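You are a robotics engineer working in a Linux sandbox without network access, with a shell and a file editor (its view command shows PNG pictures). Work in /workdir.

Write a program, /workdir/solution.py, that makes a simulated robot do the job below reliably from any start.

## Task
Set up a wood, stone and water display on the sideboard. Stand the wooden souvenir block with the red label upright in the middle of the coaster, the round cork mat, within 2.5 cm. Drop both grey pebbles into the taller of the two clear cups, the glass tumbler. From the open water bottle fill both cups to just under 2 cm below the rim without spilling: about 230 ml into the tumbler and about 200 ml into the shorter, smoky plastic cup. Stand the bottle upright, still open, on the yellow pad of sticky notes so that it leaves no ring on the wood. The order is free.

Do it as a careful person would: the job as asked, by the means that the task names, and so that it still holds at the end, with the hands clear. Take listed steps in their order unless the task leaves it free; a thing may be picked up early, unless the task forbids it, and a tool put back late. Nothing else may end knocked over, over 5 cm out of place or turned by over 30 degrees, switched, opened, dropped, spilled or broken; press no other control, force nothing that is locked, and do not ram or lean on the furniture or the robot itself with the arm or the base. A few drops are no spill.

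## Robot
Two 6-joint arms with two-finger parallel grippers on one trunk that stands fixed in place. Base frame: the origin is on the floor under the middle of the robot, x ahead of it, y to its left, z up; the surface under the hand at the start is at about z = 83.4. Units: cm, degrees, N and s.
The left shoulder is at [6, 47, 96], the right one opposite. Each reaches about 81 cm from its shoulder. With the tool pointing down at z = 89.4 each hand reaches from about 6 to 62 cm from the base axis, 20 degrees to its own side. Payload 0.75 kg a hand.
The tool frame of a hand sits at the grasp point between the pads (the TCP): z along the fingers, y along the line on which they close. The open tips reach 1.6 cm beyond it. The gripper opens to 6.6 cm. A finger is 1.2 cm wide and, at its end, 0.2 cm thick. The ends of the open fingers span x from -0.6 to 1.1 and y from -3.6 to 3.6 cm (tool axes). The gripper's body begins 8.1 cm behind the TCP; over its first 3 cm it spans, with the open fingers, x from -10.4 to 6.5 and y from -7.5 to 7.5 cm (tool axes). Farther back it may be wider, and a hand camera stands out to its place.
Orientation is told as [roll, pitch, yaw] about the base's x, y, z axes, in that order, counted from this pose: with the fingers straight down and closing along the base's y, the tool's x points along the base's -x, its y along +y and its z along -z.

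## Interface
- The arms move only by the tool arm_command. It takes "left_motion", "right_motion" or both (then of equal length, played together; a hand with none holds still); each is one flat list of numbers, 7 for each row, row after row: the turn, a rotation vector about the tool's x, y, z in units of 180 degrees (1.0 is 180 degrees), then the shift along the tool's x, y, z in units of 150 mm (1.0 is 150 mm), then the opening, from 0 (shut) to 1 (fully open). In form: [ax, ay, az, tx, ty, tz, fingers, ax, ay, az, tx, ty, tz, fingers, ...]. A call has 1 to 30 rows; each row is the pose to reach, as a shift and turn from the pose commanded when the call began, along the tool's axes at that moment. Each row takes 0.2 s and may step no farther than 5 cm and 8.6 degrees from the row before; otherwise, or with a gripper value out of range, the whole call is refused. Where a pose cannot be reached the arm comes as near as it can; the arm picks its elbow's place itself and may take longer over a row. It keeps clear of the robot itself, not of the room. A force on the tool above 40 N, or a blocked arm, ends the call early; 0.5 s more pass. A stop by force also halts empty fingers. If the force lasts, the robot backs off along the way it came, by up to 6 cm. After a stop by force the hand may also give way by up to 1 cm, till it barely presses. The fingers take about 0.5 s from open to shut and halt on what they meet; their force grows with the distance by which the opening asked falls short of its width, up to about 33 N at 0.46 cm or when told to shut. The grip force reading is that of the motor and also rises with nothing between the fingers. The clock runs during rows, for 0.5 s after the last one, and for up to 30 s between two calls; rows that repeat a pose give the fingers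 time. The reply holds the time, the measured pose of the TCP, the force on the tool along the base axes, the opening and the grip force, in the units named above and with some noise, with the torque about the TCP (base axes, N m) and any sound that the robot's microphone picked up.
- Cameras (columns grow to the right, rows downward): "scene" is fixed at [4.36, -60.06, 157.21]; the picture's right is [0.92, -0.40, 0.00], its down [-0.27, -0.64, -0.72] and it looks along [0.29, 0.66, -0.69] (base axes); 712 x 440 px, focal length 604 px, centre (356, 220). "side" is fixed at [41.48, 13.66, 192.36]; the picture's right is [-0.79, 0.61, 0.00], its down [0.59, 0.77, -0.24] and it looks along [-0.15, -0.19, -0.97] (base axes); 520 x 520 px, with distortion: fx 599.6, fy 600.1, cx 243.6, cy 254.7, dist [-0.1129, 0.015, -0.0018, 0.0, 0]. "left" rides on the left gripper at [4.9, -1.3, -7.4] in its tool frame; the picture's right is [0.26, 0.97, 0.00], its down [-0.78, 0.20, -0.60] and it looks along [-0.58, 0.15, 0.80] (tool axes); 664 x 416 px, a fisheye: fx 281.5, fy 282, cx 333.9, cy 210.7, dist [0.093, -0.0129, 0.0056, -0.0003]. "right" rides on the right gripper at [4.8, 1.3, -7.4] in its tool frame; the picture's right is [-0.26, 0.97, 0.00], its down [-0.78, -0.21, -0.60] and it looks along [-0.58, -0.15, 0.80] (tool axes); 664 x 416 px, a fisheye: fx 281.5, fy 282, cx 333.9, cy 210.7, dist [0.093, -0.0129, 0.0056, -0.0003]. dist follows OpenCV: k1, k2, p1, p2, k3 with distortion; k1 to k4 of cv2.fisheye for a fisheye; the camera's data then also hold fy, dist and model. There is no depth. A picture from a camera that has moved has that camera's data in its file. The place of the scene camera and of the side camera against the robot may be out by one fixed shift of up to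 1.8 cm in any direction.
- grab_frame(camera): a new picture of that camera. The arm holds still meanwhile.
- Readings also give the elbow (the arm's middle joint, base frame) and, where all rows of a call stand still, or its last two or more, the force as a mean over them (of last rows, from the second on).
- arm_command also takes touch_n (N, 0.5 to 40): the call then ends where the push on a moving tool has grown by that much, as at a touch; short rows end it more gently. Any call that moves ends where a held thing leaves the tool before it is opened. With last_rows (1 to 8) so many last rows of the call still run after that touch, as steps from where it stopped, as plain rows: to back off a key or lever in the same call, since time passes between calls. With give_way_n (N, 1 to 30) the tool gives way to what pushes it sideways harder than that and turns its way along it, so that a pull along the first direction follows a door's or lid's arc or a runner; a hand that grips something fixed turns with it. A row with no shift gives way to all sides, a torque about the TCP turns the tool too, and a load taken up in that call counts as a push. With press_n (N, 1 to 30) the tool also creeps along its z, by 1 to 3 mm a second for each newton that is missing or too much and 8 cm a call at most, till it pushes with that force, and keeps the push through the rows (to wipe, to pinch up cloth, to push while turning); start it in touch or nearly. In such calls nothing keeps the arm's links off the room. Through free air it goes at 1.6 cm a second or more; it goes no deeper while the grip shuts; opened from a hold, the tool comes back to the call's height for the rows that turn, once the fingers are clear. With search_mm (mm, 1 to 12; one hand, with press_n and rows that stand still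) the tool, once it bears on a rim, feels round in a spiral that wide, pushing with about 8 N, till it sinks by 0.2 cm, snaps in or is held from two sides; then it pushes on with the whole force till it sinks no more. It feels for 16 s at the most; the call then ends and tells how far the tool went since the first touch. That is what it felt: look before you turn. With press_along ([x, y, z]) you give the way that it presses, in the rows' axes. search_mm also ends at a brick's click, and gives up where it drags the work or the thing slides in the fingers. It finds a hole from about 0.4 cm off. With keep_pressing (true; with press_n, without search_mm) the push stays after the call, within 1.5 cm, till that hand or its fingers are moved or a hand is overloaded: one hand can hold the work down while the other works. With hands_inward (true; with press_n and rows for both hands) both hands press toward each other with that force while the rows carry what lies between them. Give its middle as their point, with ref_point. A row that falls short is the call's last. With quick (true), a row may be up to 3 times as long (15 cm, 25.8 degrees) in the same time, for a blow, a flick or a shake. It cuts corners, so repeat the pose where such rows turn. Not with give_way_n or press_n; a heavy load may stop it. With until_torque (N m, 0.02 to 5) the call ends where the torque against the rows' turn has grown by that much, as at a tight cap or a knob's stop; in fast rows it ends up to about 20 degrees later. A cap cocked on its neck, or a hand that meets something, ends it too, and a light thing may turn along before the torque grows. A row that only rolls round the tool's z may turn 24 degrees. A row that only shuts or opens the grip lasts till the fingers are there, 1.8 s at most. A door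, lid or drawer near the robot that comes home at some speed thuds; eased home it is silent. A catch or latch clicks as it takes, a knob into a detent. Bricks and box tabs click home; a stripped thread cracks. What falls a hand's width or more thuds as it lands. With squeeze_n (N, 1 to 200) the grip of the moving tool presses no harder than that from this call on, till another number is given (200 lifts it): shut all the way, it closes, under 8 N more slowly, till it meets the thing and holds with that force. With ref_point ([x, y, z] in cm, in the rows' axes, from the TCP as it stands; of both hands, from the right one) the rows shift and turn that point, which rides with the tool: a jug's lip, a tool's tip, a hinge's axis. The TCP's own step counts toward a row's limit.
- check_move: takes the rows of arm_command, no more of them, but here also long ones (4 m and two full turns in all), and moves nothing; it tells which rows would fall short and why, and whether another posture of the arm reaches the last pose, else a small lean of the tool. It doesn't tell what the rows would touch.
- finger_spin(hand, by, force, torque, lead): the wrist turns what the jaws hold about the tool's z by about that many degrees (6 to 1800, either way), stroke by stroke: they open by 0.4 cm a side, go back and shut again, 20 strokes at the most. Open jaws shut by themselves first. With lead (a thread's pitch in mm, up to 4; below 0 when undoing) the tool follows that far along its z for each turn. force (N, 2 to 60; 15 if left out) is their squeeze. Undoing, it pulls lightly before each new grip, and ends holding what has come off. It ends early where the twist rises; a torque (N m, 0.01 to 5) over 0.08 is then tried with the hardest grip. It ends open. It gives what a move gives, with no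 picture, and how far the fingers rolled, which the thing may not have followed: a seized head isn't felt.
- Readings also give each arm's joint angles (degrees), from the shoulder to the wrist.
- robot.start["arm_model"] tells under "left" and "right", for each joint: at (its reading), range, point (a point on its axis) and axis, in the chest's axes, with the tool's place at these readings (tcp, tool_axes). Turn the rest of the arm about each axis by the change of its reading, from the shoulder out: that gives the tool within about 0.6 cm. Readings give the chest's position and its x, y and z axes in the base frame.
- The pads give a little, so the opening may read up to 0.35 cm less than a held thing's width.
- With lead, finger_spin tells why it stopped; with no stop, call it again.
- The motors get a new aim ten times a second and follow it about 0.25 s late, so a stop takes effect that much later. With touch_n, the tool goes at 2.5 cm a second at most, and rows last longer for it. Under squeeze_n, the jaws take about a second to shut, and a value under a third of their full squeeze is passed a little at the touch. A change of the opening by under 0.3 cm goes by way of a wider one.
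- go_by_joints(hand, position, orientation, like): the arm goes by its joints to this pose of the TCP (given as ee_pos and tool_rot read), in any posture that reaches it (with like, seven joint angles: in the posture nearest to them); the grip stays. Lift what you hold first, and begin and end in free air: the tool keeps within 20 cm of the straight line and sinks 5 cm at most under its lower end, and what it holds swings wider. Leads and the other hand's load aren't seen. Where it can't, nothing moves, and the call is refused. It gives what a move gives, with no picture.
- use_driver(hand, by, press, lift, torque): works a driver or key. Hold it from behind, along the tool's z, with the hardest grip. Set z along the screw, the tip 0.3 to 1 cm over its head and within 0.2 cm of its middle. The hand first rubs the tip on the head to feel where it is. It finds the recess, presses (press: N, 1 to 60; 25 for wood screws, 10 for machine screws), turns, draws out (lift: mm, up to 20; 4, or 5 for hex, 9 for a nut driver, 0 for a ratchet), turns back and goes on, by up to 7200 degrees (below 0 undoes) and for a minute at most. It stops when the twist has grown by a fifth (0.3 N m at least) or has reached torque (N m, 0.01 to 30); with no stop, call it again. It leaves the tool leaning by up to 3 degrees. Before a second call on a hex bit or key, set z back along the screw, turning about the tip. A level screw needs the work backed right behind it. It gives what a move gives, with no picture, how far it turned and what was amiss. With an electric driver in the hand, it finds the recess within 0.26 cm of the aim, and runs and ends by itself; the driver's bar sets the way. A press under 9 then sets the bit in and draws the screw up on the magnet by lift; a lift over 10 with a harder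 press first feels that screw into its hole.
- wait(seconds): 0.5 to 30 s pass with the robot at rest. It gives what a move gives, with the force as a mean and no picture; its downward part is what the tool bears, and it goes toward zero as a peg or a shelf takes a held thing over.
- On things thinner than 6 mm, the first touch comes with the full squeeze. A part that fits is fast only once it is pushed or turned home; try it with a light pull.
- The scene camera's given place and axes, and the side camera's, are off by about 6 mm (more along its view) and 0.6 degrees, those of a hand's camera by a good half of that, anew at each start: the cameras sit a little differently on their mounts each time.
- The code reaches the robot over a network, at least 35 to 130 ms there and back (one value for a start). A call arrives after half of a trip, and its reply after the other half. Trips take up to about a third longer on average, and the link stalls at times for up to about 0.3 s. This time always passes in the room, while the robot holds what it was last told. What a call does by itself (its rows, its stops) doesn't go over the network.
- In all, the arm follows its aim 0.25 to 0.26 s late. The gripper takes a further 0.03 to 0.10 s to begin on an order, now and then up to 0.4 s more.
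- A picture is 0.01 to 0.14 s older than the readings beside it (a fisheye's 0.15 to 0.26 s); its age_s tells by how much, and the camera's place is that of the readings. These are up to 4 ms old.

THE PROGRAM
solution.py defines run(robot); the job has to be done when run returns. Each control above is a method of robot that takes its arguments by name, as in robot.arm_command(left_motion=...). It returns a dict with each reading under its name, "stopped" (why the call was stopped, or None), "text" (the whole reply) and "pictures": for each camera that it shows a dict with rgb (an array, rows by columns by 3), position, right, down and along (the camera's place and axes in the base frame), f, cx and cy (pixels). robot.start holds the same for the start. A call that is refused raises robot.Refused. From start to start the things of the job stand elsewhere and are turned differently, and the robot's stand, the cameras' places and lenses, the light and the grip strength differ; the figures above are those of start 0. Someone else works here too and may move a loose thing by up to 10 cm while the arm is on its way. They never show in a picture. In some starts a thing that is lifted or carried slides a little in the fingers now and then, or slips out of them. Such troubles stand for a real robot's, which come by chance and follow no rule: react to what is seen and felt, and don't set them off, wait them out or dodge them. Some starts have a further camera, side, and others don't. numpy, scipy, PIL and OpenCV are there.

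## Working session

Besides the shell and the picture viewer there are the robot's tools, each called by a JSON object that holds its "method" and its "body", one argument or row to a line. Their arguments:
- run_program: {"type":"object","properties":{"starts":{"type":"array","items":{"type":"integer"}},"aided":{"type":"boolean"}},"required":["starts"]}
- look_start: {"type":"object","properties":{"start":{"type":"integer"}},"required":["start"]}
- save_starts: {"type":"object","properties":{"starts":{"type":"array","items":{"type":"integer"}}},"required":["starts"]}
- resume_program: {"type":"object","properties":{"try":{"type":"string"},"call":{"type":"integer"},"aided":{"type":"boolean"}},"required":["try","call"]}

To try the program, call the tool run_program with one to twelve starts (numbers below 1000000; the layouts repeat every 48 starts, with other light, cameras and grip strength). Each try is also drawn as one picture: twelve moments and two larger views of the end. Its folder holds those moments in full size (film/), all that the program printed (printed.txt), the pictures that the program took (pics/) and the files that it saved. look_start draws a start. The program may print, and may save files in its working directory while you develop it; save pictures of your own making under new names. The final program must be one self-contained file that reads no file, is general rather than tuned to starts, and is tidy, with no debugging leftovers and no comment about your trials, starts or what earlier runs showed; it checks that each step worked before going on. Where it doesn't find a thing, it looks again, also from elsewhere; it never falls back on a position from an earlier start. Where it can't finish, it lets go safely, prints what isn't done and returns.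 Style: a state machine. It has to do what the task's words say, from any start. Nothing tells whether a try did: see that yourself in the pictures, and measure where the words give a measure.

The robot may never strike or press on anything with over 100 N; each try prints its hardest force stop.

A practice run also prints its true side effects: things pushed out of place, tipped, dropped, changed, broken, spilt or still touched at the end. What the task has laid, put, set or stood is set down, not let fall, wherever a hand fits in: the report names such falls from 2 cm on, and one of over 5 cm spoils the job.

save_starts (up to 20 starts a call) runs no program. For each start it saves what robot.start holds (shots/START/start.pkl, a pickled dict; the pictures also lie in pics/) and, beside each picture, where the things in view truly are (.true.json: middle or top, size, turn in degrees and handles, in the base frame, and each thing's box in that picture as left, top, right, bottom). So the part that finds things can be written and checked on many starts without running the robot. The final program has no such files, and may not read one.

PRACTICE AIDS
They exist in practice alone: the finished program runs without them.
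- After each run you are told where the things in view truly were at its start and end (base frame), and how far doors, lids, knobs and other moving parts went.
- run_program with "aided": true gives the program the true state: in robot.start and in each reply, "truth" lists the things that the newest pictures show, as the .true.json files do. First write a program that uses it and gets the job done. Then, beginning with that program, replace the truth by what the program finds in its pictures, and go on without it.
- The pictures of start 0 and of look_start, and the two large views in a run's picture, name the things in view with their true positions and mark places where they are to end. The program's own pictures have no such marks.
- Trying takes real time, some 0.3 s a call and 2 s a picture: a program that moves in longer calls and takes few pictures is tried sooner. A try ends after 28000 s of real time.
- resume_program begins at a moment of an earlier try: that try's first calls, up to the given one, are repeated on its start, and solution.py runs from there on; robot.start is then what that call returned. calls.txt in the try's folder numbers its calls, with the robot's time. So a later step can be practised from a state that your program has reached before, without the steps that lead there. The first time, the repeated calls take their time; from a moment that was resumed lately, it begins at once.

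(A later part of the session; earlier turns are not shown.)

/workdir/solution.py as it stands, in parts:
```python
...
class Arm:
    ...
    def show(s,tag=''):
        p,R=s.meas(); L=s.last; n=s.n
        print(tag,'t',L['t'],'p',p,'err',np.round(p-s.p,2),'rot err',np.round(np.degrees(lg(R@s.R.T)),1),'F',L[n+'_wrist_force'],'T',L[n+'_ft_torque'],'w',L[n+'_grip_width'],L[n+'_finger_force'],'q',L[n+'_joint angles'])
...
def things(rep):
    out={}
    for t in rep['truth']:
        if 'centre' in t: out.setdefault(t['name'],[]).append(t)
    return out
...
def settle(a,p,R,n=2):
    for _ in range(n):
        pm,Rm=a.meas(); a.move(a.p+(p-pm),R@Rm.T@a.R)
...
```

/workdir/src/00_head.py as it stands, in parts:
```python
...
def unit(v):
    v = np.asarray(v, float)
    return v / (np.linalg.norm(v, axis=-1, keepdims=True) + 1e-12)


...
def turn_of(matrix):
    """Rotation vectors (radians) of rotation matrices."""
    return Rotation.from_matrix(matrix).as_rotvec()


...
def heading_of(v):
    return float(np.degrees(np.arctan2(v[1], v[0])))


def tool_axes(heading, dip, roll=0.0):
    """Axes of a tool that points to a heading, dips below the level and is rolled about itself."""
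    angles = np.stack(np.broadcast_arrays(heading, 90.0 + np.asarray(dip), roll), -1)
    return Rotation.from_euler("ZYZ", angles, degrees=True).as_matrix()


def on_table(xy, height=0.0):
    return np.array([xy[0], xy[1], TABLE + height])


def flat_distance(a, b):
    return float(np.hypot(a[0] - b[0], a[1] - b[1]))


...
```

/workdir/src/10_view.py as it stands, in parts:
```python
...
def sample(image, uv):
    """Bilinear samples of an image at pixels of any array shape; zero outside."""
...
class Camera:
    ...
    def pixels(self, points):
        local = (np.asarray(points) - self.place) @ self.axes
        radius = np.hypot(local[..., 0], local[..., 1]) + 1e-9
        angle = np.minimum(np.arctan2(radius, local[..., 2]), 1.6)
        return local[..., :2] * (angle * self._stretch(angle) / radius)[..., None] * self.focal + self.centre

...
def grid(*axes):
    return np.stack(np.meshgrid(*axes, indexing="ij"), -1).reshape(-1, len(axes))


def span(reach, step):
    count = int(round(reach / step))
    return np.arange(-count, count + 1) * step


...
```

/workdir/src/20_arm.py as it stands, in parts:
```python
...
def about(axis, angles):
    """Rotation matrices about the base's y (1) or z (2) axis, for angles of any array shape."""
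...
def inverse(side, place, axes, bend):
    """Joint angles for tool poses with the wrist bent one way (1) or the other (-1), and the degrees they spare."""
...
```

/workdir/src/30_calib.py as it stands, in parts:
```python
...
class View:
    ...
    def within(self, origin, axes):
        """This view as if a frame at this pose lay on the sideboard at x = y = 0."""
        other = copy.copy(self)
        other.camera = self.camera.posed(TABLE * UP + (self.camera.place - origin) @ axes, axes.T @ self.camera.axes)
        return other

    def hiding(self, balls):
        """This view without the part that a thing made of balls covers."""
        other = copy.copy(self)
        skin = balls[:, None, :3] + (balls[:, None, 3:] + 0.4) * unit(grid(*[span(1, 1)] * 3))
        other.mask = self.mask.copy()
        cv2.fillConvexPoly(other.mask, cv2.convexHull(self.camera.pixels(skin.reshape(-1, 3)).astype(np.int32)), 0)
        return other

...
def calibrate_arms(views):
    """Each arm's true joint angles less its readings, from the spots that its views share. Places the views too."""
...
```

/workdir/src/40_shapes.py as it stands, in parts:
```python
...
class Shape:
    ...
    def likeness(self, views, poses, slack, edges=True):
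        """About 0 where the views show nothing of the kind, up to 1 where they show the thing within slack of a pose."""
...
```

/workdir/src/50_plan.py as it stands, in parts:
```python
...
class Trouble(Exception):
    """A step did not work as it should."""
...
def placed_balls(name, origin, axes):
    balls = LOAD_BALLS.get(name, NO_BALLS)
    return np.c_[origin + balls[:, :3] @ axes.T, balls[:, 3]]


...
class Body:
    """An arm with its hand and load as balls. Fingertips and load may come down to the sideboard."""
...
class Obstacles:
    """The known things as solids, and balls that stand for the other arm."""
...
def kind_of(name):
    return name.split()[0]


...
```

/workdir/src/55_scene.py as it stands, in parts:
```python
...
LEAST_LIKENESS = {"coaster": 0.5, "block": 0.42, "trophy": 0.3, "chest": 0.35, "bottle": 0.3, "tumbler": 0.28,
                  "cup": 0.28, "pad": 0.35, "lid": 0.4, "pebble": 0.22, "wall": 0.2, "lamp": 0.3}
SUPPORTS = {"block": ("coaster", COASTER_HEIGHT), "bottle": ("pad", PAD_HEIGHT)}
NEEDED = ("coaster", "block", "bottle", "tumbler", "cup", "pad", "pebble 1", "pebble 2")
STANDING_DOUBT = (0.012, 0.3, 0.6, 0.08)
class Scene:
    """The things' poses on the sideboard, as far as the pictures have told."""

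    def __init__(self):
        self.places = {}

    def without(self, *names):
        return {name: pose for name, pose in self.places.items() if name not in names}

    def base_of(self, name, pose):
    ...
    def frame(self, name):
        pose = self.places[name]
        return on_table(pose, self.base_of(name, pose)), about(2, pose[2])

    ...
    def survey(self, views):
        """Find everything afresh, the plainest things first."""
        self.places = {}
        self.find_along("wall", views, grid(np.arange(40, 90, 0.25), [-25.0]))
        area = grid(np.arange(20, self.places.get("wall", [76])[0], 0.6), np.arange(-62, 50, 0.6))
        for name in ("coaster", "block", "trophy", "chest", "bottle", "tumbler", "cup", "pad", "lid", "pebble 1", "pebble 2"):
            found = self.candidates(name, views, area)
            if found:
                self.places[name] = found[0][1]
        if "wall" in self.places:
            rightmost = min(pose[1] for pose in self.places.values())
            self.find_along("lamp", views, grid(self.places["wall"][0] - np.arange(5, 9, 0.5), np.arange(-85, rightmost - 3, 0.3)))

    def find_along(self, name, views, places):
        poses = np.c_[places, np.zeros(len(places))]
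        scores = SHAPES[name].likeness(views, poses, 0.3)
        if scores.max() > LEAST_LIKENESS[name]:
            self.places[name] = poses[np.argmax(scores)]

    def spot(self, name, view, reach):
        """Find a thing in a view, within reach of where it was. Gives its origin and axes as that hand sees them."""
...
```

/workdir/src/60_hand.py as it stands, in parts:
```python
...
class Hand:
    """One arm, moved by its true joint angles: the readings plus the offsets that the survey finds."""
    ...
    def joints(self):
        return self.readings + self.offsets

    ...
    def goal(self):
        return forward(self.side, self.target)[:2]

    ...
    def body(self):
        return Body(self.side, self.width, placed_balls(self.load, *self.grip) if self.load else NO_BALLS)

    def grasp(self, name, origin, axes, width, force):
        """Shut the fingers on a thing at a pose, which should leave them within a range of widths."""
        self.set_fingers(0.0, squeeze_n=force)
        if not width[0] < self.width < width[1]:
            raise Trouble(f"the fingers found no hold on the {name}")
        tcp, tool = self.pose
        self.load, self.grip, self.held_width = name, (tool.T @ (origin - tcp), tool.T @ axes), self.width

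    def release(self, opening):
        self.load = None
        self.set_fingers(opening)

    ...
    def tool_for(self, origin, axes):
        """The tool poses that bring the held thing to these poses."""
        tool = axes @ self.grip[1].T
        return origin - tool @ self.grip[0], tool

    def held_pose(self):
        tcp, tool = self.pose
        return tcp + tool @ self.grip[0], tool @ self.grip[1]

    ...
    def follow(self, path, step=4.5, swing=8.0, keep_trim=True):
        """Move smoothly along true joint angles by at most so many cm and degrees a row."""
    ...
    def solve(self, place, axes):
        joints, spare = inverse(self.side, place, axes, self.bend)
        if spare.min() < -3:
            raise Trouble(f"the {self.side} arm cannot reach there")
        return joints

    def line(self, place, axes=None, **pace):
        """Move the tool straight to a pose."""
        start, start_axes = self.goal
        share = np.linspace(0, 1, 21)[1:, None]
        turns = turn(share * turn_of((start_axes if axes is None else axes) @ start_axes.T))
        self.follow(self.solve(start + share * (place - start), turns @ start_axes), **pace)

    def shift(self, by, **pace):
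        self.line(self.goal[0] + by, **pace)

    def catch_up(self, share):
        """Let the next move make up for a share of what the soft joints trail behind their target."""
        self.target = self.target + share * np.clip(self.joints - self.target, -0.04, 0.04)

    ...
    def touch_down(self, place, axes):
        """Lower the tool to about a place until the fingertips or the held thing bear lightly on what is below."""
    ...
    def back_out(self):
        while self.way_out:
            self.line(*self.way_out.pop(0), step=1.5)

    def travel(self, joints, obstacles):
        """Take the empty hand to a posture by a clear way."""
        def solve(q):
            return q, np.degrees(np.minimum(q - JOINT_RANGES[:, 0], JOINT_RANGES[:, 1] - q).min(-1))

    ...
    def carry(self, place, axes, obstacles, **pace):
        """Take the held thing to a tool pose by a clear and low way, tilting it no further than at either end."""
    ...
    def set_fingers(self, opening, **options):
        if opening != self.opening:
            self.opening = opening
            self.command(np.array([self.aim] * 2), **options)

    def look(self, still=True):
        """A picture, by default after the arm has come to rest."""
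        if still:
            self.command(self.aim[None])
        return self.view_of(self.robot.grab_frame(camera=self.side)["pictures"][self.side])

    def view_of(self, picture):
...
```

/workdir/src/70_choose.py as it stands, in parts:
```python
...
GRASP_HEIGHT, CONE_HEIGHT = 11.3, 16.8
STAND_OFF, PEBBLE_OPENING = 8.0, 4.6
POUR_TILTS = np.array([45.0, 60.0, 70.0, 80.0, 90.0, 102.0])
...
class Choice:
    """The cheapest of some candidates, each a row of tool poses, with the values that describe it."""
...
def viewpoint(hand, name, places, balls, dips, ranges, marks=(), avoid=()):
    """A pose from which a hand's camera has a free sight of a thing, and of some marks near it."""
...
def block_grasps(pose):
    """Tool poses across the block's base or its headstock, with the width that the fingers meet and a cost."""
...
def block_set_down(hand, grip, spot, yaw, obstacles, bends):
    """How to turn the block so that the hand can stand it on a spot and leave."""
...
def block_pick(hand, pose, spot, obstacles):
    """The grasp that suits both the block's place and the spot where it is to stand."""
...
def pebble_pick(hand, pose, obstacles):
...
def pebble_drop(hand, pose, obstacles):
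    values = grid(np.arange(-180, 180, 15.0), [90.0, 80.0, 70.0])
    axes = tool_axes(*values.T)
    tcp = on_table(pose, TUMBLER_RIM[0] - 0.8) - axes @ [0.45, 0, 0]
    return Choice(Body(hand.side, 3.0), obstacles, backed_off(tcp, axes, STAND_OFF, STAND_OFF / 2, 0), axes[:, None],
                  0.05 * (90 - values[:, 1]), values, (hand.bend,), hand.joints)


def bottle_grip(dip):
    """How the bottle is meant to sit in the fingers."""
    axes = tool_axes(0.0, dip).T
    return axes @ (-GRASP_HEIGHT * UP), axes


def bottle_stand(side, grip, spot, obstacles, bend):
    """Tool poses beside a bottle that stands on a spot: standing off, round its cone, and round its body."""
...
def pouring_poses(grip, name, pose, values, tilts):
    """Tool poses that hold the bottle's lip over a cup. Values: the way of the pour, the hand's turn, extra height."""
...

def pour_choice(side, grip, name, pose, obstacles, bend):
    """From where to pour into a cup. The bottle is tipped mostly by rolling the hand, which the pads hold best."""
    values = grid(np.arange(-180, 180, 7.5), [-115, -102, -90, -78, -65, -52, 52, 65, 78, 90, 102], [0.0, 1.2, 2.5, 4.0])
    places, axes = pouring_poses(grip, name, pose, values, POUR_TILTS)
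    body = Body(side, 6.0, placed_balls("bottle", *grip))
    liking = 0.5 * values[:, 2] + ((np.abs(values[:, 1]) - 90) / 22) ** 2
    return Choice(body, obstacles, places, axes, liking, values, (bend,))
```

View /workdir/v/a.png

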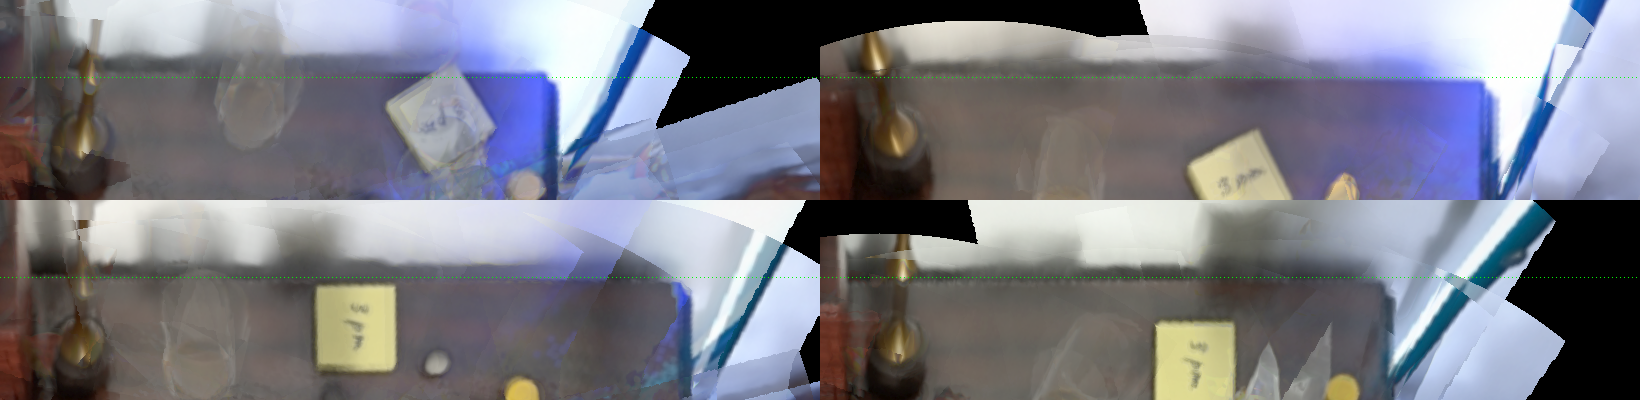

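```bash
cd /workdir && python - <<'E'
def sub(f,a,b):
    s=open(f).read(); assert s.count(a)==1,(f,a,s.count(a)); open(f,'w').write(s.replace(a,b))
sub('src/55_scene.py','''    def find_along(self, name, views, places):
        poses = np.c_[places, np.zeros(len(places))]
        scores = SHAPES[name].likeness(views, poses, 0.3)
        if scores.max() > LEAST_LIKENESS[name]:
            self.places[name] = poses[np.argmax(scores)]
''','''    def find_along(self, name, views, places):
        """Put a fixture at the first of these places that looks nearly as much like it as any."""
        poses = np.c_[places, np.zeros(len(places))]
        scores = SHAPES[name].likeness(views, poses, 0.3)
        if scores.max() > LEAST_LIKENESS[name]:
            self.places[name] = poses[np.argmax(scores > 0.78 * scores.max())]
''')
sub('src/55_scene.py','''grid(self.places["wall"][0] - np.arange(5, 9, 0.5), np.arange(-85, rightmost - 3, 0.3)))''','''grid(self.places["wall"][0] - np.arange(9, 4, -0.5), np.arange(rightmost - 3, -85, -0.3)))''')
E
cat > src/80_water.py <<'E'
# ---------------------------------------------------------------- water

# Each cup's inside: the height and radius of its bottom and of its rim.
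INSIDES = {"tumbler": ((1.35, 3.38), (TUMBLER_RIM[0], 3.72)), "cup": ((0.35, 3.15), (CUP_RIM[0], 3.6))}
FREEBOARD = 1.9
TILT_RANGE = (40, 121)


def inner_radius(name, heights):
    return np.interp(heights, *zip(*INSIDES[name]))


def level_of(name, volume):
    heights = np.linspace(INSIDES[name][0][0], INSIDES[name][1][0], 50)
    return np.interp(volume, volume_at(name, heights), heights)


def volume_at(name, level):
    (bottom, low), high = INSIDES[name][0], inner_radius(name, level)
    return np.pi * (level - bottom) * (low * low + low * high + high * high) / 3


def head_table():
    """How high the water stands over the bottle's lip, by degrees of tilt (rows) and ml of content (columns)."""
    cells = grid(span(3.0, 0.2), span(3.0, 0.2), np.arange(0.3, BOTTLE_HEIGHT, 0.2))
    cells = cells[np.hypot(cells[:, 0], cells[:, 1]) < np.interp(cells[:, 2], [13.3, 19.3], [3.08, 1.1])]
    return np.array([np.sort((cells[:, 2] - BOTTLE_HEIGHT) * np.cos(tilt) - (cells[:, 0] - 1.1) * np.sin(tilt))[::125]
                     for tilt in np.radians(np.arange(*TILT_RANGE))], np.float32)


class Water:
    """Many guesses at how the bottle empties into the cups, weighed by the levels that the pictures show."""

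    def __init__(self, count=4000):
        self.heads, self.chance = head_table(), np.random.default_rng(0)
        self.content = self.chance.uniform(468, self.heads.shape[1] - 1, count)
        self.bias = self.chance.normal(0, 2.0, count)
        self.ease = 25 * np.exp(self.chance.normal(0, 0.35, count))
        self.poured = {name: np.zeros(count) for name in INSIDES}

    def flows(self, tilt):
        rows = np.clip(tilt + self.bias, TILT_RANGE[0], TILT_RANGE[1] - 1) - TILT_RANGE[0]
        return self.ease * np.maximum(sample(self.heads, np.c_[np.maximum(self.content, 0), rows]), 0) ** 1.5

    def run(self, name, tilts, seconds):
        """Let time pass, in which the tilt goes from one value to another in a quarter of a second or so."""
        for moment in np.arange(0.05, seconds, 0.1):
            out = np.minimum(0.1 * self.flows(np.interp(moment, [0.3, 0.6], tilts)), self.content)
            self.content -= out
            self.poured[name] += out

    def weigh(self, name, levels, scores):
        """Keep the guesses whose level the picture bears out."""
        blurred = self.poured[name] + self.chance.normal(0, 3.0, len(self.bias))
        weights = np.exp(np.interp(level_of(name, blurred), levels, scores))
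        kept = self.chance.choice(len(weights), len(weights), p=weights / weights.sum())
        self.poured = {cup: poured[kept] for cup, poured in self.poured.items()}
        self.content = self.content[kept] + self.chance.normal(0, 1.0, len(kept))
        self.bias = self.bias[kept] + self.chance.normal(0, 0.3, len(kept))
        self.ease = self.ease[kept] * np.exp(self.chance.normal(0, 0.05, len(kept)))
        self.poured[name] = blurred[kept].clip(0)

    def missing(self, name):
        return volume_at(name, RIMS[name][0] - FREEBOARD) - float(np.median(self.poured[name]))

    def tilt_for(self, flow):
        """The least tilt at which about so many ml a second would run."""
        tilts = np.arange(POUR_TILTS[0], POUR_TILTS[-1], 0.25)
        flows = np.array([self.flows(tilt)[:400].mean() for tilt in tilts])
        return float(tilts[np.argmax(flows >= flow)] if flows.max() >= flow else tilts[-1])


class Gauge:
    """Reads a cup's level in the pictures of a camera that stands still, against a picture from before."""

    def __init__(self, name, view, origin, axes):
        camera = view.within(origin, axes).camera
        self.levels = np.arange(INSIDES[name][0][0] - 0.5, RIMS[name][0] - 0.3, 0.05)
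        around = np.radians(heading_of(camera.place) + span(55, 2.5))
        radii = inner_radius(name, self.levels)[:, None]
        self.uv = camera.pixels(np.stack([radii * np.cos(around), radii * np.sin(around),
                                          TABLE + self.levels[:, None] + 0 * around], -1))
        self.before = self.wall(view)

    def wall(self, view):
        return sample(np.log(view.rgb.astype(np.float32).mean(2) + 14.0), self.uv)

    def scores(self, view):
        """For each level, the logarithm of how well the picture bears it out."""
        change = cv2.GaussianBlur(self.wall(view) - self.before, (0, 0), 2.0)
        step = np.tanh(-np.gradient(change, axis=0) / 0.01).mean(1)
        return 4 * np.maximum(step, 0)
E
cat > src/90_job.py <<'E'
# ---------------------------------------------------------------- the job

HOMES = {"left": (24, 44, 118), "right": (26, -46, 118)}
SURVEY = {"right": [(28, -46), (28, -30), (28, -14), (27, 0), (37, -12), (37, -26), (37, -42)],
          "left": [(26, 30), (26, 14), (28, -2)]}
SECOND_SURVEY = {"right": [(22, -38), (22, -20), (33, -5), (37, -34)], "left": [(22, 22), (22, 4), (32, 8)]}
SURVEY_HEIGHT, SURVEY_DIP = 116.0, 85.0
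HELD_DOUBT = (0.06, 0.7, 0.1, 0.02)
PATIENCE = 5
TASKS = {"block": "stand the block on the coaster", "pebble 1": "drop one pebble into the tumbler",
         "pebble 2": "drop the other pebble into the tumbler", "tumbler": "fill the tumbler",
         "cup": "fill the plastic cup", "bottle": "stand the bottle on the pad"}


def tilt_of(axes):
    return float(np.degrees(np.arccos(axes[2, 2])))


class Job:
    """A state machine: each state is a method that returns the next one."""

    def __init__(self, robot):
        self.robot = robot
        self.left, self.right = self.hands = Hand(robot, "left"), Hand(robot, "right")
        self.scene, self.water, self.views = Scene(), Water(), []
        self.tasks, self.task = list(TASKS), None
        self.failures = dict.fromkeys([None, *TASKS], 0)

    def run(self):
        state = self.survey
        while state:
            try:
                state = state()
            except (Trouble, self.robot.Refused) as trouble:
                print(f"Trouble: {trouble}.")
                self.failures[self.task] += 1
                state = self.recover if self.failures[self.task] < 2 * PATIENCE else None
        for task in self.tasks:
            print(f"Not done: {TASKS[task]}.")

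    # -------------------------------------------------------- means that the states share

    def other(self, hand):
        return self.left if hand is self.right else self.right

    def obstacles(self, hand, *without):
        other = self.other(hand)
        return Obstacles(self.scene.without(hand.load, other.load, *without), other.body.room(other.joints))

    def go_home(self, hand):
        home = inverse(hand.side, np.array(HOMES[hand.side], float), tool_axes(0, SURVEY_DIP), 1)[0]
        if not hand.load and np.abs(hand.target - home).max() > 0.01:
            hand.travel(home, self.obstacles(hand))

    def sight(self, hand, name, reach=12.0):
        """A thing's origin and axes in a new picture of this hand, or None."""
        view = hand.look()
        for holder in self.hands:
            if holder.load in LOAD_BALLS:
                view = view.hiding(placed_balls(holder.load, *holder.held_pose()))
        return self.scene.spot(name, view, reach)

    def find(self, name):
        """Look for a thing from one place after another."""
        eyes = []
        for _ in range(4):
            options = []
            for hand in self.hands:
                if not hand.load:
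                    other = self.other(hand)
                    options.append((viewpoint(hand, name, self.scene.without(other.load), other.body.room(other.joints),
                                              [70, 60, 80, 50], [30, 36, 42], avoid=eyes), hand))
            choice, hand = min(options, key=lambda option: option[0].cost)
            hand.set_fingers(FULL_OPENING)
            hand.travel(choice.or_trouble(f"look for the {name}").joints[0], self.obstacles(hand))
            seen = self.sight(hand, name, 14.0)
            if seen:
                return seen
            eyes.append(hand.pose[0] + hand.pose[1] @ hand.mount.place)
        raise Trouble(f"the {name} is not to be seen")

    def confirm(self, hand, name, within=2.0, reach=12.0):
        """See a thing from where the hand is. It is trouble if it is not where the move was planned for."""
        planned = self.scene.places[name]
        seen = self.sight(hand, name, reach)
        if seen is None or flat_distance(seen[0], planned) > within:
            self.doubted = name
            raise Trouble(f"the {name} is not where it was")
        return seen

    def held(self, hand):
        """Look how the held thing sits in the fingers now."""
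        view = hand.look()
        origin, axes = view.tcp + view.tool @ hand.grip[0], view.tool @ hand.grip[1]
        origin, axes = fit(SHAPES[hand.load], view, origin, axes, HELD_DOUBT, 0.6)
        hand.seen_grip = (view.tool.T @ (origin - view.tcp), view.tool.T @ axes)

    # -------------------------------------------------------- states

    def survey(self):
        """Photograph the sideboard from above with both hands, calibrate the arms and find the things."""
        if not self.views:
            self.views = [hand.view_of(self.robot.start["pictures"][hand.side]) for hand in self.hands]
        self.doubted = None
        for hand in (self.right, self.left):
            for x, y in (SURVEY if len(self.views) < 12 else SECOND_SURVEY)[hand.side] + [HOMES[hand.side][:2]]:
                hand.line(np.array([x, y, SURVEY_HEIGHT]), tool_axes(0, SURVEY_DIP))
                if (x, y) != HOMES[hand.side][:2]:
                    self.views.append(hand.look())
        for hand, offsets in zip(self.hands, calibrate_arms(self.views).values()):
            hand.target, hand.offsets = hand.target + offsets - hand.offsets, offsets
        self.scene.survey(self.views)
        missing = [name for name in NEEDED if name not in self.scene.places]
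        if missing:
            print("Not seen:", missing)
            if len(self.views) < 15:
                return self.survey
        return self.choose

    def choose(self):
        """Take up the next task that is open and has not failed too often."""
        needs = {"block": ("block", "coaster"), "bottle": ("bottle", "pad"), "tumbler": ("bottle", "tumbler"),
                 "cup": ("bottle", "cup"), "pebble 1": ("pebble 1", "tumbler"), "pebble 2": ("pebble 2", "tumbler")}
        for task in self.tasks:
            if self.failures[task] < PATIENCE and all(name in self.scene.places for name in needs[task]):
                self.task, thing = task, needs[task][0]
                holding = any(hand.load == thing for hand in self.hands)
                if task == "block":
                    return self.place_block if holding else self.pick_block
                if kind_of(task) == "pebble":
                    return self.drop_pebble if holding else self.pick_pebble
                return self.pick_bottle if not holding else self.stand_bottle if task == "bottle" else self.pour
        self.task = None
        return self.finish

    def recover(self):
        for hand in self.hands:
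            if hand.load and not hand.holds:
                self.doubted = hand.load
                self.scene.places[hand.load][:2] = hand.held_pose()[0][:2]
                hand.load, hand.way_out = None, [(hand.pose[0] + 6 * UP, hand.pose[1])]
            if not hand.load and hand.way_out:
                hand.set_fingers(FULL_OPENING if hand.opening == 0 else hand.opening)
                hand.back_out()
        if self.doubted:
            name, self.doubted = self.doubted, None
            self.find(name)
        return self.choose if self.scene.places else self.survey

    def pick_block(self):
        pose, spot = self.scene.places["block"], on_table(self.scene.places["coaster"], COASTER_HEIGHT)
        obstacles = Obstacles(self.scene.without("block", "coaster"))
        choice, hand = min(((block_pick(hand, pose, spot, obstacles), hand) for hand in self.hands),
                           key=lambda option: option[0].cost)
        choice.or_trouble("grasp the block")
        self.go_home(self.other(hand))
        hand.set_fingers(FULL_OPENING)
        hand.travel(choice.joints[0], self.obstacles(hand))
        for back in (STAND_OFF / 2, 0.0):
            origin, axes = self.confirm(hand, "block", reach=12.0 if back else 2.5)
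            places, tools, widths, _ = block_grasps(self.scene.places["block"])
            index = int(choice.values[0])
            place, tool = places[index] + (origin[2] - TABLE) * UP, tools[index]
            hand.way_out = [(place - STAND_OFF * tool[:, 2], tool)]
            hand.line(place - back * tool[:, 2], tool, step=1.5)
            hand.settle()
        hand.grasp("block", origin, axes, (widths[index] - 0.7, widths[index] + 0.7), 200)
        hand.way_out = []
        hand.shift(3.5 * UP, step=1.0)
        hand.settle(0.5)
        return self.place_block

    def place_block(self):
        hand = self.left if self.left.load == "block" else self.right
        self.go_home(self.other(hand))
        obstacles = self.obstacles(hand, "coaster")
        yaw = np.radians(heading_of(hand.held_pose()[1][:, 0]))
        choice = block_set_down(hand, hand.grip, on_table(self.scene.places["coaster"], COASTER_HEIGHT), yaw,
                                obstacles, (hand.bend,)).or_trouble("set the block down")
        hand.carry(choice.places[0] + UP, choice.axes[0], self.obstacles(hand), step=2.0, swing=5.0)
        hand.settle(0.4)
        self.held(hand)
        centre, _ = self.confirm(hand, "coaster")
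        axes = about(2, choice.values)
        origin = centre + COASTER_HEIGHT * UP + axes @ [0, 0.4, 0]
        place, tool = hand.tool_for(origin, axes)
        hand.touch_down(place, tool)
        self.scene.places["block"] = np.r_[origin[:2], choice.values]
        hand.way_out = [(place + 0.5 * UP - STAND_OFF * tool[:, 2], tool)]
        hand.release(FULL_OPENING)
        hand.back_out()
        block, _ = self.confirm(hand, "block")
        if flat_distance(block, centre) > 1.8:
            raise Trouble("the block is not in the middle of the coaster")
        self.tasks.remove("block")
        return self.choose

    def pick_pebble(self):
        hand, name = self.right, self.task
        choice = pebble_pick(hand, self.scene.places[name], Obstacles(self.scene.without(name)))
        if choice.cost > 30 and "bottle" in self.tasks[self.tasks.index(name):] and not self.failures[name]:
            self.failures[name] += 1
            self.tasks.append(self.tasks.pop(self.tasks.index(name)))
            return self.choose
        choice.or_trouble("grasp the pebble")
        self.go_home(self.left)
        hand.set_fingers(PEBBLE_OPENING)
        hand.travel(choice.joints[0], self.obstacles(hand))
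        tool = choice.axes[0]
        for back in (3.5, 0.0):
            origin, _ = self.confirm(hand, name, reach=12.0 if back else 1.8)
            place = origin - tool @ [0.45, 0, 1.6] + 0.3 * np.hypot(*tool[:2, 2]) * UP
            hand.way_out = [(place - STAND_OFF * tool[:, 2], tool)]
            if back:
                hand.line(place - back * tool[:, 2], tool, step=1.5)
                hand.settle()
        hand.touch_down(place, tool)
        hand.grasp(name, origin, np.eye(3), (1.0, 3.2), 20)
        hand.shift(UP, step=0.8)
        hand.back_out()
        return self.drop_pebble

    def drop_pebble(self):
        hand, name = self.right, self.task
        self.go_home(self.left)
        choice = pebble_drop(hand, self.scene.places["tumbler"], self.obstacles(hand, "tumbler"))
        hand.travel(choice.or_trouble("reach into the tumbler").joints[0], self.obstacles(hand))
        origin, _ = self.confirm(hand, "tumbler")
        tool = choice.axes[0]
        place = origin + (TUMBLER_RIM[0] + (0.7 if "tumbler" not in self.tasks else -0.8)) * UP - tool @ [0.45, 0, 0]
        hand.line(place - 3.5 * tool[:, 2], tool, step=1.5)
        hand.settle()
        hand.line(place, step=1.0)
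        hand.settle(0.3)
        hand.way_out = [(place - STAND_OFF * tool[:, 2], tool)]
        hand.release(hand.held_width + 1.0)
        del self.scene.places[name]
        self.tasks.remove(name)
        hand.back_out()
        hand.look()
        return self.choose

    def pick_bottle(self):
        hand, places = self.right, self.scene.places
        obstacles, options = Obstacles(self.scene.without("bottle")), []
        for dip, bend in itertools.product((10, 20), (1, -1)):
            grip = bottle_grip(dip)
            choice = bottle_stand("right", grip, self.scene.frame("bottle")[0], obstacles, bend)
            later = [pour_choice("right", grip, name, places[name], obstacles, bend).cost
                     for name in RIMS if name in self.tasks and name in places]
            if "pad" in places:
                later.append(bottle_stand("right", grip, on_table(places["pad"], PAD_HEIGHT), obstacles, bend).cost)
            options.append((2 * choice.cost + sum(later), choice))
        choice = min(options, key=lambda option: option[0])[1].or_trouble("grasp the bottle")
        self.go_home(self.left)
        hand.set_fingers(FULL_OPENING)
        hand.travel(choice.joints[0], self.obstacles(hand))
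        tool = choice.axes[0]
        back = STAND_OFF * unit(tool[:, 2] * [1, 1, 0])
        for height in (CONE_HEIGHT, 14.5):
            origin, axes = self.confirm(hand, "bottle", reach=12.0 if height == CONE_HEIGHT else 1.8)
            cone = origin + CONE_HEIGHT * axes[:, 2]
            hand.way_out = [(cone, tool), (cone - back, tool)]
            hand.line(origin + height * axes[:, 2], tool, step=1.2)
            hand.settle(0.12)
        hand.line(origin + GRASP_HEIGHT * axes[:, 2], step=0.5)
        hand.settle(0.2, 2)
        hand.grasp("bottle", origin, axes, (5.4, 6.4), 200)
        hand.way_out = []
        self.held(hand)
        hand.shift(4 * UP, step=0.8)
        hand.settle(0.5)
        return self.choose

    def pour(self):
        hand, name = self.right, self.task
        self.held(hand)
        others = self.scene.without("bottle")
        ways, watch = [], None
        for _ in range(4):
            choice = pour_choice("right", hand.grip, name, others[name], Obstacles(others), hand.bend, ways)
            ways.append(choice.values[0])
            room = np.vstack([hand.body.room(choice.joints[[0, 2, 4, 5]]), hand.body.room(hand.joints)])
            eye = viewpoint(self.left, name, others, room, [52, 45, 60], [22, 26, 30, 35, 40])
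            if watch is None or choice.cost + eye.cost < watch[0].cost + watch[1].cost:
                watch = choice, eye
        choice, eye = watch[0].or_trouble(f"pour into the {name}"), watch[1].or_trouble(f"watch the {name}")
        self.left.set_fingers(FULL_OPENING)
        self.left.travel(eye.joints[0], self.obstacles(self.left))
        self.confirm(self.left, name)
        hand.carry(choice.places[0], choice.axes[0], self.obstacles(hand), step=1.5, swing=3.5)
        hand.settle(0.4)
        self.held(hand)
        view = self.left.look()
        planned = self.scene.places[name]
        seen = self.scene.spot(name, view, 12.0)
        if seen is None or flat_distance(seen[0], planned) > 2.0:
            self.doubted = name
            raise Trouble(f"the {name} is not where it was")
        gauge = Gauge(name, view, *seen)

        def tip(tilt, swing):
            tilts = np.linspace(tilt_of(hand.goal[1] @ hand.grip[1]), tilt, 8)[1:]
            before, then = tilt_of(hand.held_pose()[1]), hand.time
            hand.catch_up(0.5)
            hand.follow(hand.solve(*pouring_poses(hand.grip, name, self.scene.places[name], choice.values, tilts)), swing=swing)
            self.water.run(name, (before, tilt_of(hand.held_pose()[1])), hand.time - then)

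        tip(max(self.water.tilt_for(0.3) - 3, POUR_TILTS[0]), 3.0)
        for _ in range(25):
            for _ in range(2):
                flow = np.clip(self.water.missing(name) / 3.5, 5, 13)
                if self.water.missing(name) > 5:
                    tip(min(self.water.tilt_for(flow * 1.15), tilt_of(hand.held_pose()[1]) + 3), 8.0)
            if self.water.missing(name) <= 5:
                break
            self.water.weigh(name, gauge.levels, gauge.scores(self.left.look(still=False)))
        tip(tilt_of(hand.held_pose()[1]) - 15, 8.0)
        tip(POUR_TILTS[0], 4.0)
        self.water.weigh(name, gauge.levels, gauge.scores(self.left.look()))
        self.tasks.remove(name)
        return self.choose

    def stand_bottle(self):
        hand = self.right
        self.held(hand)
        others = self.scene.without("bottle")
        choice = bottle_stand("right", hand.grip, on_table(others["pad"], PAD_HEIGHT), Obstacles(others),
                              hand.bend).or_trouble("stand the bottle on the pad")
        room = np.vstack([Body("right", FULL_OPENING).room(choice.joints), hand.body.room(hand.joints)])
        eye = viewpoint(self.left, "pad", others, room, [55, 45, 65], [22, 26, 30, 35, 40]).or_trouble("watch the pad")
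        self.left.travel(eye.joints[0], self.obstacles(self.left))
        centre, _ = self.confirm(self.left, "pad")
        tool = choice.axes[0]
        place = centre + PAD_HEIGHT * UP - tool @ hand.grip[0]
        hand.carry(place + 2.5 * UP, tool, self.obstacles(hand), step=2.0, swing=5.0)
        hand.settle(0.4)
        self.held(hand)
        centre, _ = self.confirm(self.left, "pad")
        place = centre + PAD_HEIGHT * UP - tool @ hand.grip[0]
        hand.touch_down(place, tool)
        self.left.look()
        self.scene.places["bottle"] = np.r_[hand.held_pose()[0][:2], 0.0]
        cone = hand.pose[0] + (CONE_HEIGHT - GRASP_HEIGHT) * UP
        hand.way_out = [(cone, tool), (cone - STAND_OFF * unit(tool[:, 2] * [1, 1, 0]), tool)]
        hand.release(FULL_OPENING)
        hand.back_out()
        self.confirm(hand, "bottle")
        self.confirm(self.left, "bottle")
        self.tasks.remove("bottle")
        return self.choose

    def finish(self):
        for hand in self.hands:
            self.go_home(hand)


def run(robot):
    Job(robot).run()
E
python - <<'E'
def sub(f,a,b):
    s=open(f).read(); assert s.count(a)==1,(f,a,s.count(a)); open(f,'w').write(s.replace(a,b))
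sub('/workdir/src/70_choose.py','def pour_choice(side, grip, name, pose, obstacles, bend):','def pour_choice(side, grip, name, pose, obstacles, bend, avoid=()):')
sub('/workdir/src/70_choose.py','''    return Choice(body, obstacles, places, axes, liking, values, (bend,))
''','''    for way in avoid:
        liking += 200 * (np.abs((values[:, 0] - way + 180) % 360 - 180) < 20)
    return Choice(body, obstacles, places, axes, liking, values, (bend,))
''')
E
cat > dev/wrap.py <<'E'


# ======== DEV WRAPPER (not part of the final program)
import pickle, time, traceback
np.set_printoptions(precision=2, suppress=True, linewidth=200)
LOG = dict(views=[], events=[], moves=[])
DEV = dict(state=None, truth=None, job=None, calls=0, last={})
TRUE_NAMES = {'block': 'wooden souvenir block', 'bottle': 'water bottle', 'cup': 'clear pen cup', 'pad': 'sticky notes', 'trophy': 'brass trophy', 'chest': 'keepsake chest'}
def _out(*a):
    with open('dev.txt', 'a') as f: print('%3d %5.1f' % (DEV['calls'], max(h.time for h in DEV['job'].hands) if DEV['job'] else 0), *a, file=f)
def _true(name, near):
    c = [t for t in DEV['truth'] or [] if t['name'] == TRUE_NAMES.get(name, kind_of(name)) and 'centre' in t]
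    if not c: return None
    t = min(c, key=lambda t: flat_distance(t['centre'], near)); p = np.array(t['centre'][:2] + [t['foot_top_z'][0]], float)
    if name == 'block': p += about(2, np.radians(t['yaw'] + 90)) @ [0, .9, 0]
    return p, t
class _Robot:
    def __init__(s, r): s.r = r; s.start = r.start; s.Refused = r.Refused; DEV['truth'] = r.start.get('truth')
    def __getattr__(s, n):
        def call(**k):
            rep = getattr(s.r, n)(**k); DEV['calls'] += 1
            if n == 'grab_frame':
                DEV['truth'] = rep.get('truth'); DEV['pic'] = DEV.get('pic', -1) + 1
                for t in DEV['truth'] or []:
                    if 'size' in t and 'centre' in t:
                        key = t['name'] + str(round(max(t['size'][:2]), 0) if t['name'] == 'pebble' else ''); old = DEV['last'].get(key)
                        held = any(h.load and TRUE_NAMES.get(h.load, kind_of(h.load)) == t['name'] for h in DEV['job'].hands)
                        if old and not held and np.linalg.norm(np.subtract(old, t['centre'])) > .25: _out('   TRUTH MOVED', key, old, '->', t['centre'], 'tilt', t['tilt'])
                        DEV['last'][key] = t['centre']
            else:
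                extra = [l for l in rep['text'].split('\n') if l.strip() and not l.startswith(('left_', 'right_', 'chest', 't:', 'right joints', 'left joints'))]
                if extra or rep['stopped']: _out('   TEXT', rep['stopped'], extra)
            return rep
        return call
def _wrap(cls, name, after=None, before=None):
    f = getattr(cls, name)
    def g(*a, **k):
        if before: before(*a, **k)
        r = f(*a, **k)
        if after: after(r, *a, **k)
        return r
    g.__name__ = name; setattr(cls, name, g)
def _state(n):
    def b(job): DEV['state'] = n; DEV['job'] = job; _out('==', n, job.task)
    _wrap(Job, n, before=b)
for _n in 'survey recover pick_block place_block pick_pebble drop_pebble pick_bottle pour stand_bottle inspect put_down finish'.split():
    if hasattr(Job, _n): _state(_n)
def _view(v, hand, pic):
    job = DEV['job']; v.number = len(LOG['views']); DEV['views'] = DEV.get('views', []) + [v] if DEV['state'] == 'survey' else DEV.get('views', [])
    LOG['views'].append(dict(side=v.side, joints=v.joints, mount=dict(v.mount.__dict__), width=hand.width, offsets=hand.offsets.copy(), pic=DEV.get('pic', -1), state=DEV['state'], task=job.task,
        truth=DEV['truth'], places={k: p.copy() for k, p in job.scene.places.items()}, t=max(h.time for h in job.hands), call=DEV['calls'], loads={h.side: (h.load, h.grip, h.joints) for h in job.hands}))
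_wrap(Hand, 'view_of', _view)
def _survey(r, S, views):
    for v in views: LOG['views'][v.number].update(place=v.camera.place, axes=v.camera.axes)
    o = ''
    for n, p in S.places.items():
        t = [e for w in LOG['views'] for e in w['truth'] or []]; keep = DEV['truth']; DEV['truth'] = t; t = _true(n, p); DEV['truth'] = keep
        o += ' %s %.2f%s' % (n, SHAPES[kind_of(n)].likeness(views, p[None], .16)[0], (p[:2] - t[0][:2]).round(1) if t else '@%s' % p[:2].round(1))
    _out('  ', o); _out('   offsets', [np.degrees(h.offsets).round(1) for h in DEV['job'].hands])
_wrap(Scene, 'survey', _survey)
_wrap(Scene, 'candidates', lambda r, *a, **k: DEV.update(found=r))
def _spot(r, S, name, view, reach):
    t = _true(name, S.places[name]); LOG['events'].append(dict(kind='spot', name=name, view=view.number, result=r, reach=reach))
    _out('   spot', name, 'v%d' % view.number, view.side, 'range %.0f' % np.linalg.norm(view.camera.place - on_table(S.places[name])), 'scores', [(round(s, 2), round(flat_distance(p, t[0] if t else S.places[name]), 1)) for s, p in DEV['found']],
         *(('err', r[0] - t[0]) if r and t else ('at', r[0]) if r else ('NONE',)), *(('yaw %.0f tilt %.1f' % (heading_of(r[1][:, 0]), tilt_of(r[1])),) if r else ()))
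_wrap(Scene, 'spot', _spot)
def _cmd(hand, *a, **k): pass
_command = Hand.command
def command(hand, aims, **k):
    try: return _command(hand, aims, **k)
    finally: LOG['moves'].append(dict(side=hand.side, call=DEV['calls'], t=hand.time, state=DEV['state'], aim=hand.aim.copy(), readings=hand.readings.copy(), target=hand.target.copy(), offsets=hand.offsets.copy(), width=hand.width, force=hand.force, rows=len(aims)))
Hand.command = command
def _err(hand): return 'err %s %.1fdeg F %s w %.2f' % (hand.pose[0] - hand.goal[0], np.degrees(np.linalg.norm(turn_of(hand.pose[1] @ hand.goal[1].T))), hand.force.round(0), hand.width)
for _n in ('touch_down', 'grasp', 'release'):
    _wrap(Hand, _n, lambda r, hand, *a, _n=_n, **k: _out('  ', _n, hand.side, _err(hand), *(('above %s' % (hand.pose[0] - a[0]),) if _n == 'touch_down' else ())))
def _held(r, job, hand):
    g, s = hand.grip, hand.seen_grip; o, ax = hand.held_pose(); t = _true(hand.load, o); mid = o + ax @ ([0, 0, 10.65] if hand.load == 'bottle' else [0, -.9, 6.25])
    LOG['events'].append(dict(kind='held', name=hand.load, view=len(LOG['views']) - 1, grip=g, seen=s))
    _out('   held v%d' % (len(LOG['views']) - 1), 'seen-grip', g[1].T @ (s[0] - g[0]), np.degrees(turn_of(g[1].T @ s[1])).round(1), 'tilt %.1f' % tilt_of(ax), *(('true tilt', t[1]['tilt'], 'centre err', mid - t[1]['centre']) if t else ()))
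_wrap(Job, 'held', _held)
def _gauge(r, G, name, view, origin, axes): LOG['events'].append(dict(kind='gauge', name=name, view=view.number, origin=origin, axes=axes))
_wrap(Gauge, '__init__', _gauge)
def _weigh(r, W, name, levels, scores):
    h = DEV['job'].right; t = _true('bottle', h.pose[0])
    _out('   level v%d' % (len(LOG['views']) - 1), 'tilt %.1f' % tilt_of(h.held_pose()[1]), t[1]['tilt'] if t else '', 'peak %.2f (%.1f)' % (levels[np.argmax(scores)], scores.max()), 'est %.2f+-%.2f' % (level_of(name, np.median(W.poured[name])), level_of(name, W.poured[name]).std()), 'bias %.1f ease %.0f content %.0f' % (W.bias.mean(), W.ease.mean(), W.content.mean()), _err(h))
    LOG['events'].append(dict(kind='weigh', name=name, view=len(LOG['views']) - 1))
_wrap(Water, 'weigh', _weigh)
_wrap(Water, 'run', lambda r, W, name, *a: LOG['events'].append(dict(kind='run', name=name, args=a, t=DEV['job'].right.time)))
_or = Choice.or_trouble
def or_trouble(c, what): _out('   choice', what, 'cost %.1f' % c.cost, np.round(c.values, 2), 'q', np.degrees(c.joints[0]).round(0)); return _or(c, what)
Choice.or_trouble = or_trouble
_print = print
def print(*a, **k):
    _print(*a, **k)
    if 'file' not in k: _out('!!', *a)
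def run(robot):
    t0 = time.time()
    try: Job(_Robot(robot)).run()
    except Exception: print(traceback.format_exc())
    finally:
        pickle.dump(LOG, open('log.pkl', 'wb')); _out('real %.0f s, cpu %.0f s, pictures %d' % (time.time() - t0, time.process_time(), len(LOG['views'])))
E
cat > build.sh <<'E'
#!/bin/bash
# build.sh [final]
cd /workdir
python - "$1" <<'P'
import glob,sys
s='\n\n'.join(open(f).read().strip('\n')+'\n' for f in sorted(glob.glob('src/*.py')))
if sys.argv[1]!='final': s+=open('dev/wrap.py').read()
open('solution.py','w').write(s); compile(s,'solution.py','exec'); print(len(s.split('\n')),'lines')
P
E
chmod +x build.sh; ./build.sh; python -m pyflakes solution.py 2>&1 | head
```

```text
1772 lines
python3.13: No module named pyflakes
```

{"method": "run_program", "body": {
  "starts": [2,101],
  "aided": true
}}

```text
start 2: the program ran to its end; ended at 63 s after 72 calls; force stops 0; side effects: none; picture: runs/008_start2/film.png
truly, at the start (base frame, cm): wooden souvenir block middle [37.5, -4.0, 89.7], turned -90.0 degrees; coaster top [31.8, 14.3, 84.0], turned 135.0 degrees; pebble middle [33.6, -25.3, 84.1], turned 179.0 degrees; tumbler middle [30.2, -15.6, 88.0], turned 93.0 degrees; pebble middle [50.9, -22.8, 84.1], turned 171.0 degrees; water bottle middle [41.0, -31.5, 94.1], turned 73.0 degrees; clear pen cup middle [47.6, -10.4, 87.2], turned -127.0 degrees; sticky notes middle [52.5, -34.8, 83.9], turned -63.0 degrees; right light bar button middle [52.2, -49.3, 95.6], slid to -0.0 (shut 0.0, open 0.3); model ship middle [45.3, 68.0, 103.6], turned -90.0 degrees; lid middle [47.0, -43.4, 84.1], turned -90.0 degrees; forest picture block middle [39.5, 59.7, 87.4], turned -90.0 degrees; keepsake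 chest lid middle [50.4, 16.4, 95.4], turned to -0.0 degrees (shut 0.0, open 92.0); camera middle [48.5, 12.0, 101.1], turned -90.0 degrees
truly, at the end (base frame, cm): wooden souvenir block middle [37.5, -4.0, 89.7], turned -90.0 degrees; coaster top [31.8, 14.3, 84.0], turned 135.0 degrees; pebble middle [33.6, -25.3, 84.1], turned 179.0 degrees; tumbler middle [30.2, -15.6, 88.0], turned 93.0 degrees; pebble middle [50.9, -22.8, 84.1], turned 171.0 degrees; water bottle middle [41.0, -31.5, 94.1], turned 73.0 degrees; clear pen cup middle [47.6, -10.4, 87.2], turned -127.0 degrees; sticky notes middle [52.5, -34.8, 83.9], turned -63.0 degrees; model ship middle [45.3, 68.0, 103.6], turned -90.0 degrees; forest picture block middle [39.5, 59.7, 87.4], turned -90.0 degrees; keepsake chest lid middle [50.4, 16.4, 95.4], turned to -0.0 degrees (shut 0.0, open 92.0); camera middle [48.5, 12.0, 101.1], turned -90.0 degrees; brass trophy middle [50.0, 0.7, 93.1], turned -90.0 degrees
truly, parts that move: right light bar button slides from 0 (shut) to 3 (open) mm: -0 at the start, -0 to -0 on the way, -0 at the end; keepsake chest lid turns from 0 (shut) to 92 (open) degrees: -0 at the start, -0 to -0 on the way, -0 at the end
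Trouble: the right arm cannot reach there.
Trouble: the right arm cannot reach there.
Trouble: the right arm cannot reach there.
Trouble: the right arm cannot reach there.
Trouble: the right arm cannot reach there.
Trouble: the right arm cannot reach there.
Trouble: the right arm cannot reach there.
Trouble: the right arm cannot reach there.
Trouble: the right arm cannot reach there.
Trouble: the right arm cannot reach there.
Not done: stand the block on the coaster.
Not done: drop one pebble into the tumbler.
Not done: drop the other pebble into the tumbler.
Not done: fill the tumbler.
Not done: fill the plastic cup.
Not done: stand the bottle on the pad.

start 101: the program ran to its end; ended at 69 s after 72 calls; force stops 0; side effects: none; picture: runs/008_start101/film.png
truly, at the start (base frame, cm): wooden souvenir block middle [41.3, 13.1, 89.7], turned -90.0 degrees; coaster top [36.8, 28.5, 84.0], turned -77.0 degrees; pebble middle [34.2, -10.1, 84.1], turned -154.0 degrees; tumbler middle [39.0, -2.4, 88.0], turned -90.0 degrees; pebble middle [40.4, -17.1, 84.1], turned -147.0 degrees; water bottle middle [38.4, -24.2, 94.1], turned 115.0 degrees; clear pen cup middle [49.4, -2.9, 87.2], turned 27.0 degrees; sticky notes middle [52.8, -20.1, 83.9], turned -63.0 degrees; camera middle [53.5, 25.0, 101.1], turned -90.0 degrees; brass trophy middle [55.0, 13.7, 93.1], turned -90.0 degrees; coaster middle [36.8, 28.5, 83.7], turned -77.0 degrees; keepsake chest lid middle [55.4, 29.4, 95.4], turned to -0.0 degrees (shut 0.0, open 92.0); lid middle [52.0, -30.4, 84.1], turned -90.0 degrees; keepsake chest drawer middle [53.6, 29.4, 85.7], slid to 0.0 (shut 0.0, open 9.0); sideboard drawer middle [44.1, 15.8, 73.6], slid to 0.0 (shut 0.0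, open 19.5); keepsake chest middle [55.7, 29.4, 89.0], turned -90.0 degrees
truly, at the end (base frame, cm): wooden souvenir block middle [41.3, 13.1, 89.7], turned -90.0 degrees; coaster top [36.8, 28.5, 84.0], turned -77.0 degrees; pebble middle [34.2, -10.1, 84.1], turned -154.0 degrees; tumbler middle [39.0, -2.4, 88.0], turned -90.0 degrees; pebble middle [40.4, -17.1, 84.1], turned -147.0 degrees; water bottle middle [38.4, -24.2, 94.1], turned 115.0 degrees; clear pen cup middle [49.4, -2.9, 87.2], turned 27.0 degrees; sticky notes middle [52.8, -20.1, 83.9], turned -63.0 degrees; camera middle [53.5, 25.0, 101.1], turned -90.0 degrees; brass trophy middle [55.0, 13.7, 93.1], turned -90.0 degrees; coaster middle [36.8, 28.5, 83.7], turned -77.0 degrees; keepsake chest lid middle [55.4, 29.4, 95.4], turned to -0.0 degrees (shut 0.0, open 92.0); keepsake chest drawer middle [53.6, 29.4, 85.7], slid to 0.0 (shut 0.0, open 9.0); sideboard drawer middle [44.1, 15.8, 73.6], slid to 0.0 (shut 0.0, open 19.5); keepsake chest middle [55.7, 29.4, 89.0], turned -90.0 degrees; lid middle [52.0, -30.4, 84.1], turned -90.0 degrees
truly, parts that move: keepsake chest lid turns from 0 (shut) to 92 (open) degrees: -0 at the start, -0 to -0 on the way, -0 at the end; keepsake chest drawer slides from 0 (shut) to 90 (open) mm: 0 at the start, 0 to 0 on the way, 0 at the end; sideboard drawer slides from 0 (shut) to 195 (open) mm: 0 at the start, 0 to 0 on the way, 0 at the end; right light bar button slides from 0 (shut) to 3 (open) mm: -0 at the start, -0 to -0 on the way, -0 at the end
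Trouble: the right arm cannot reach there.
Trouble: the right arm cannot reach there.
Trouble: the right arm cannot reach there.
Trouble: the right arm cannot reach there.
Trouble: the right arm cannot reach there.
Trouble: the right arm cannot reach there.
Trouble: the right arm cannot reach there.
Trouble: the right arm cannot reach there.
Trouble: the right arm cannot reach there.
Trouble: the right arm cannot reach there.
Not done: stand the block on the coaster.
Not done: drop one pebble into the tumbler.
Not done: drop the other pebble into the tumbler.
Not done: fill the tumbler.
Not done: fill the plastic cup.
Not done: stand the bottle on the pad.
```

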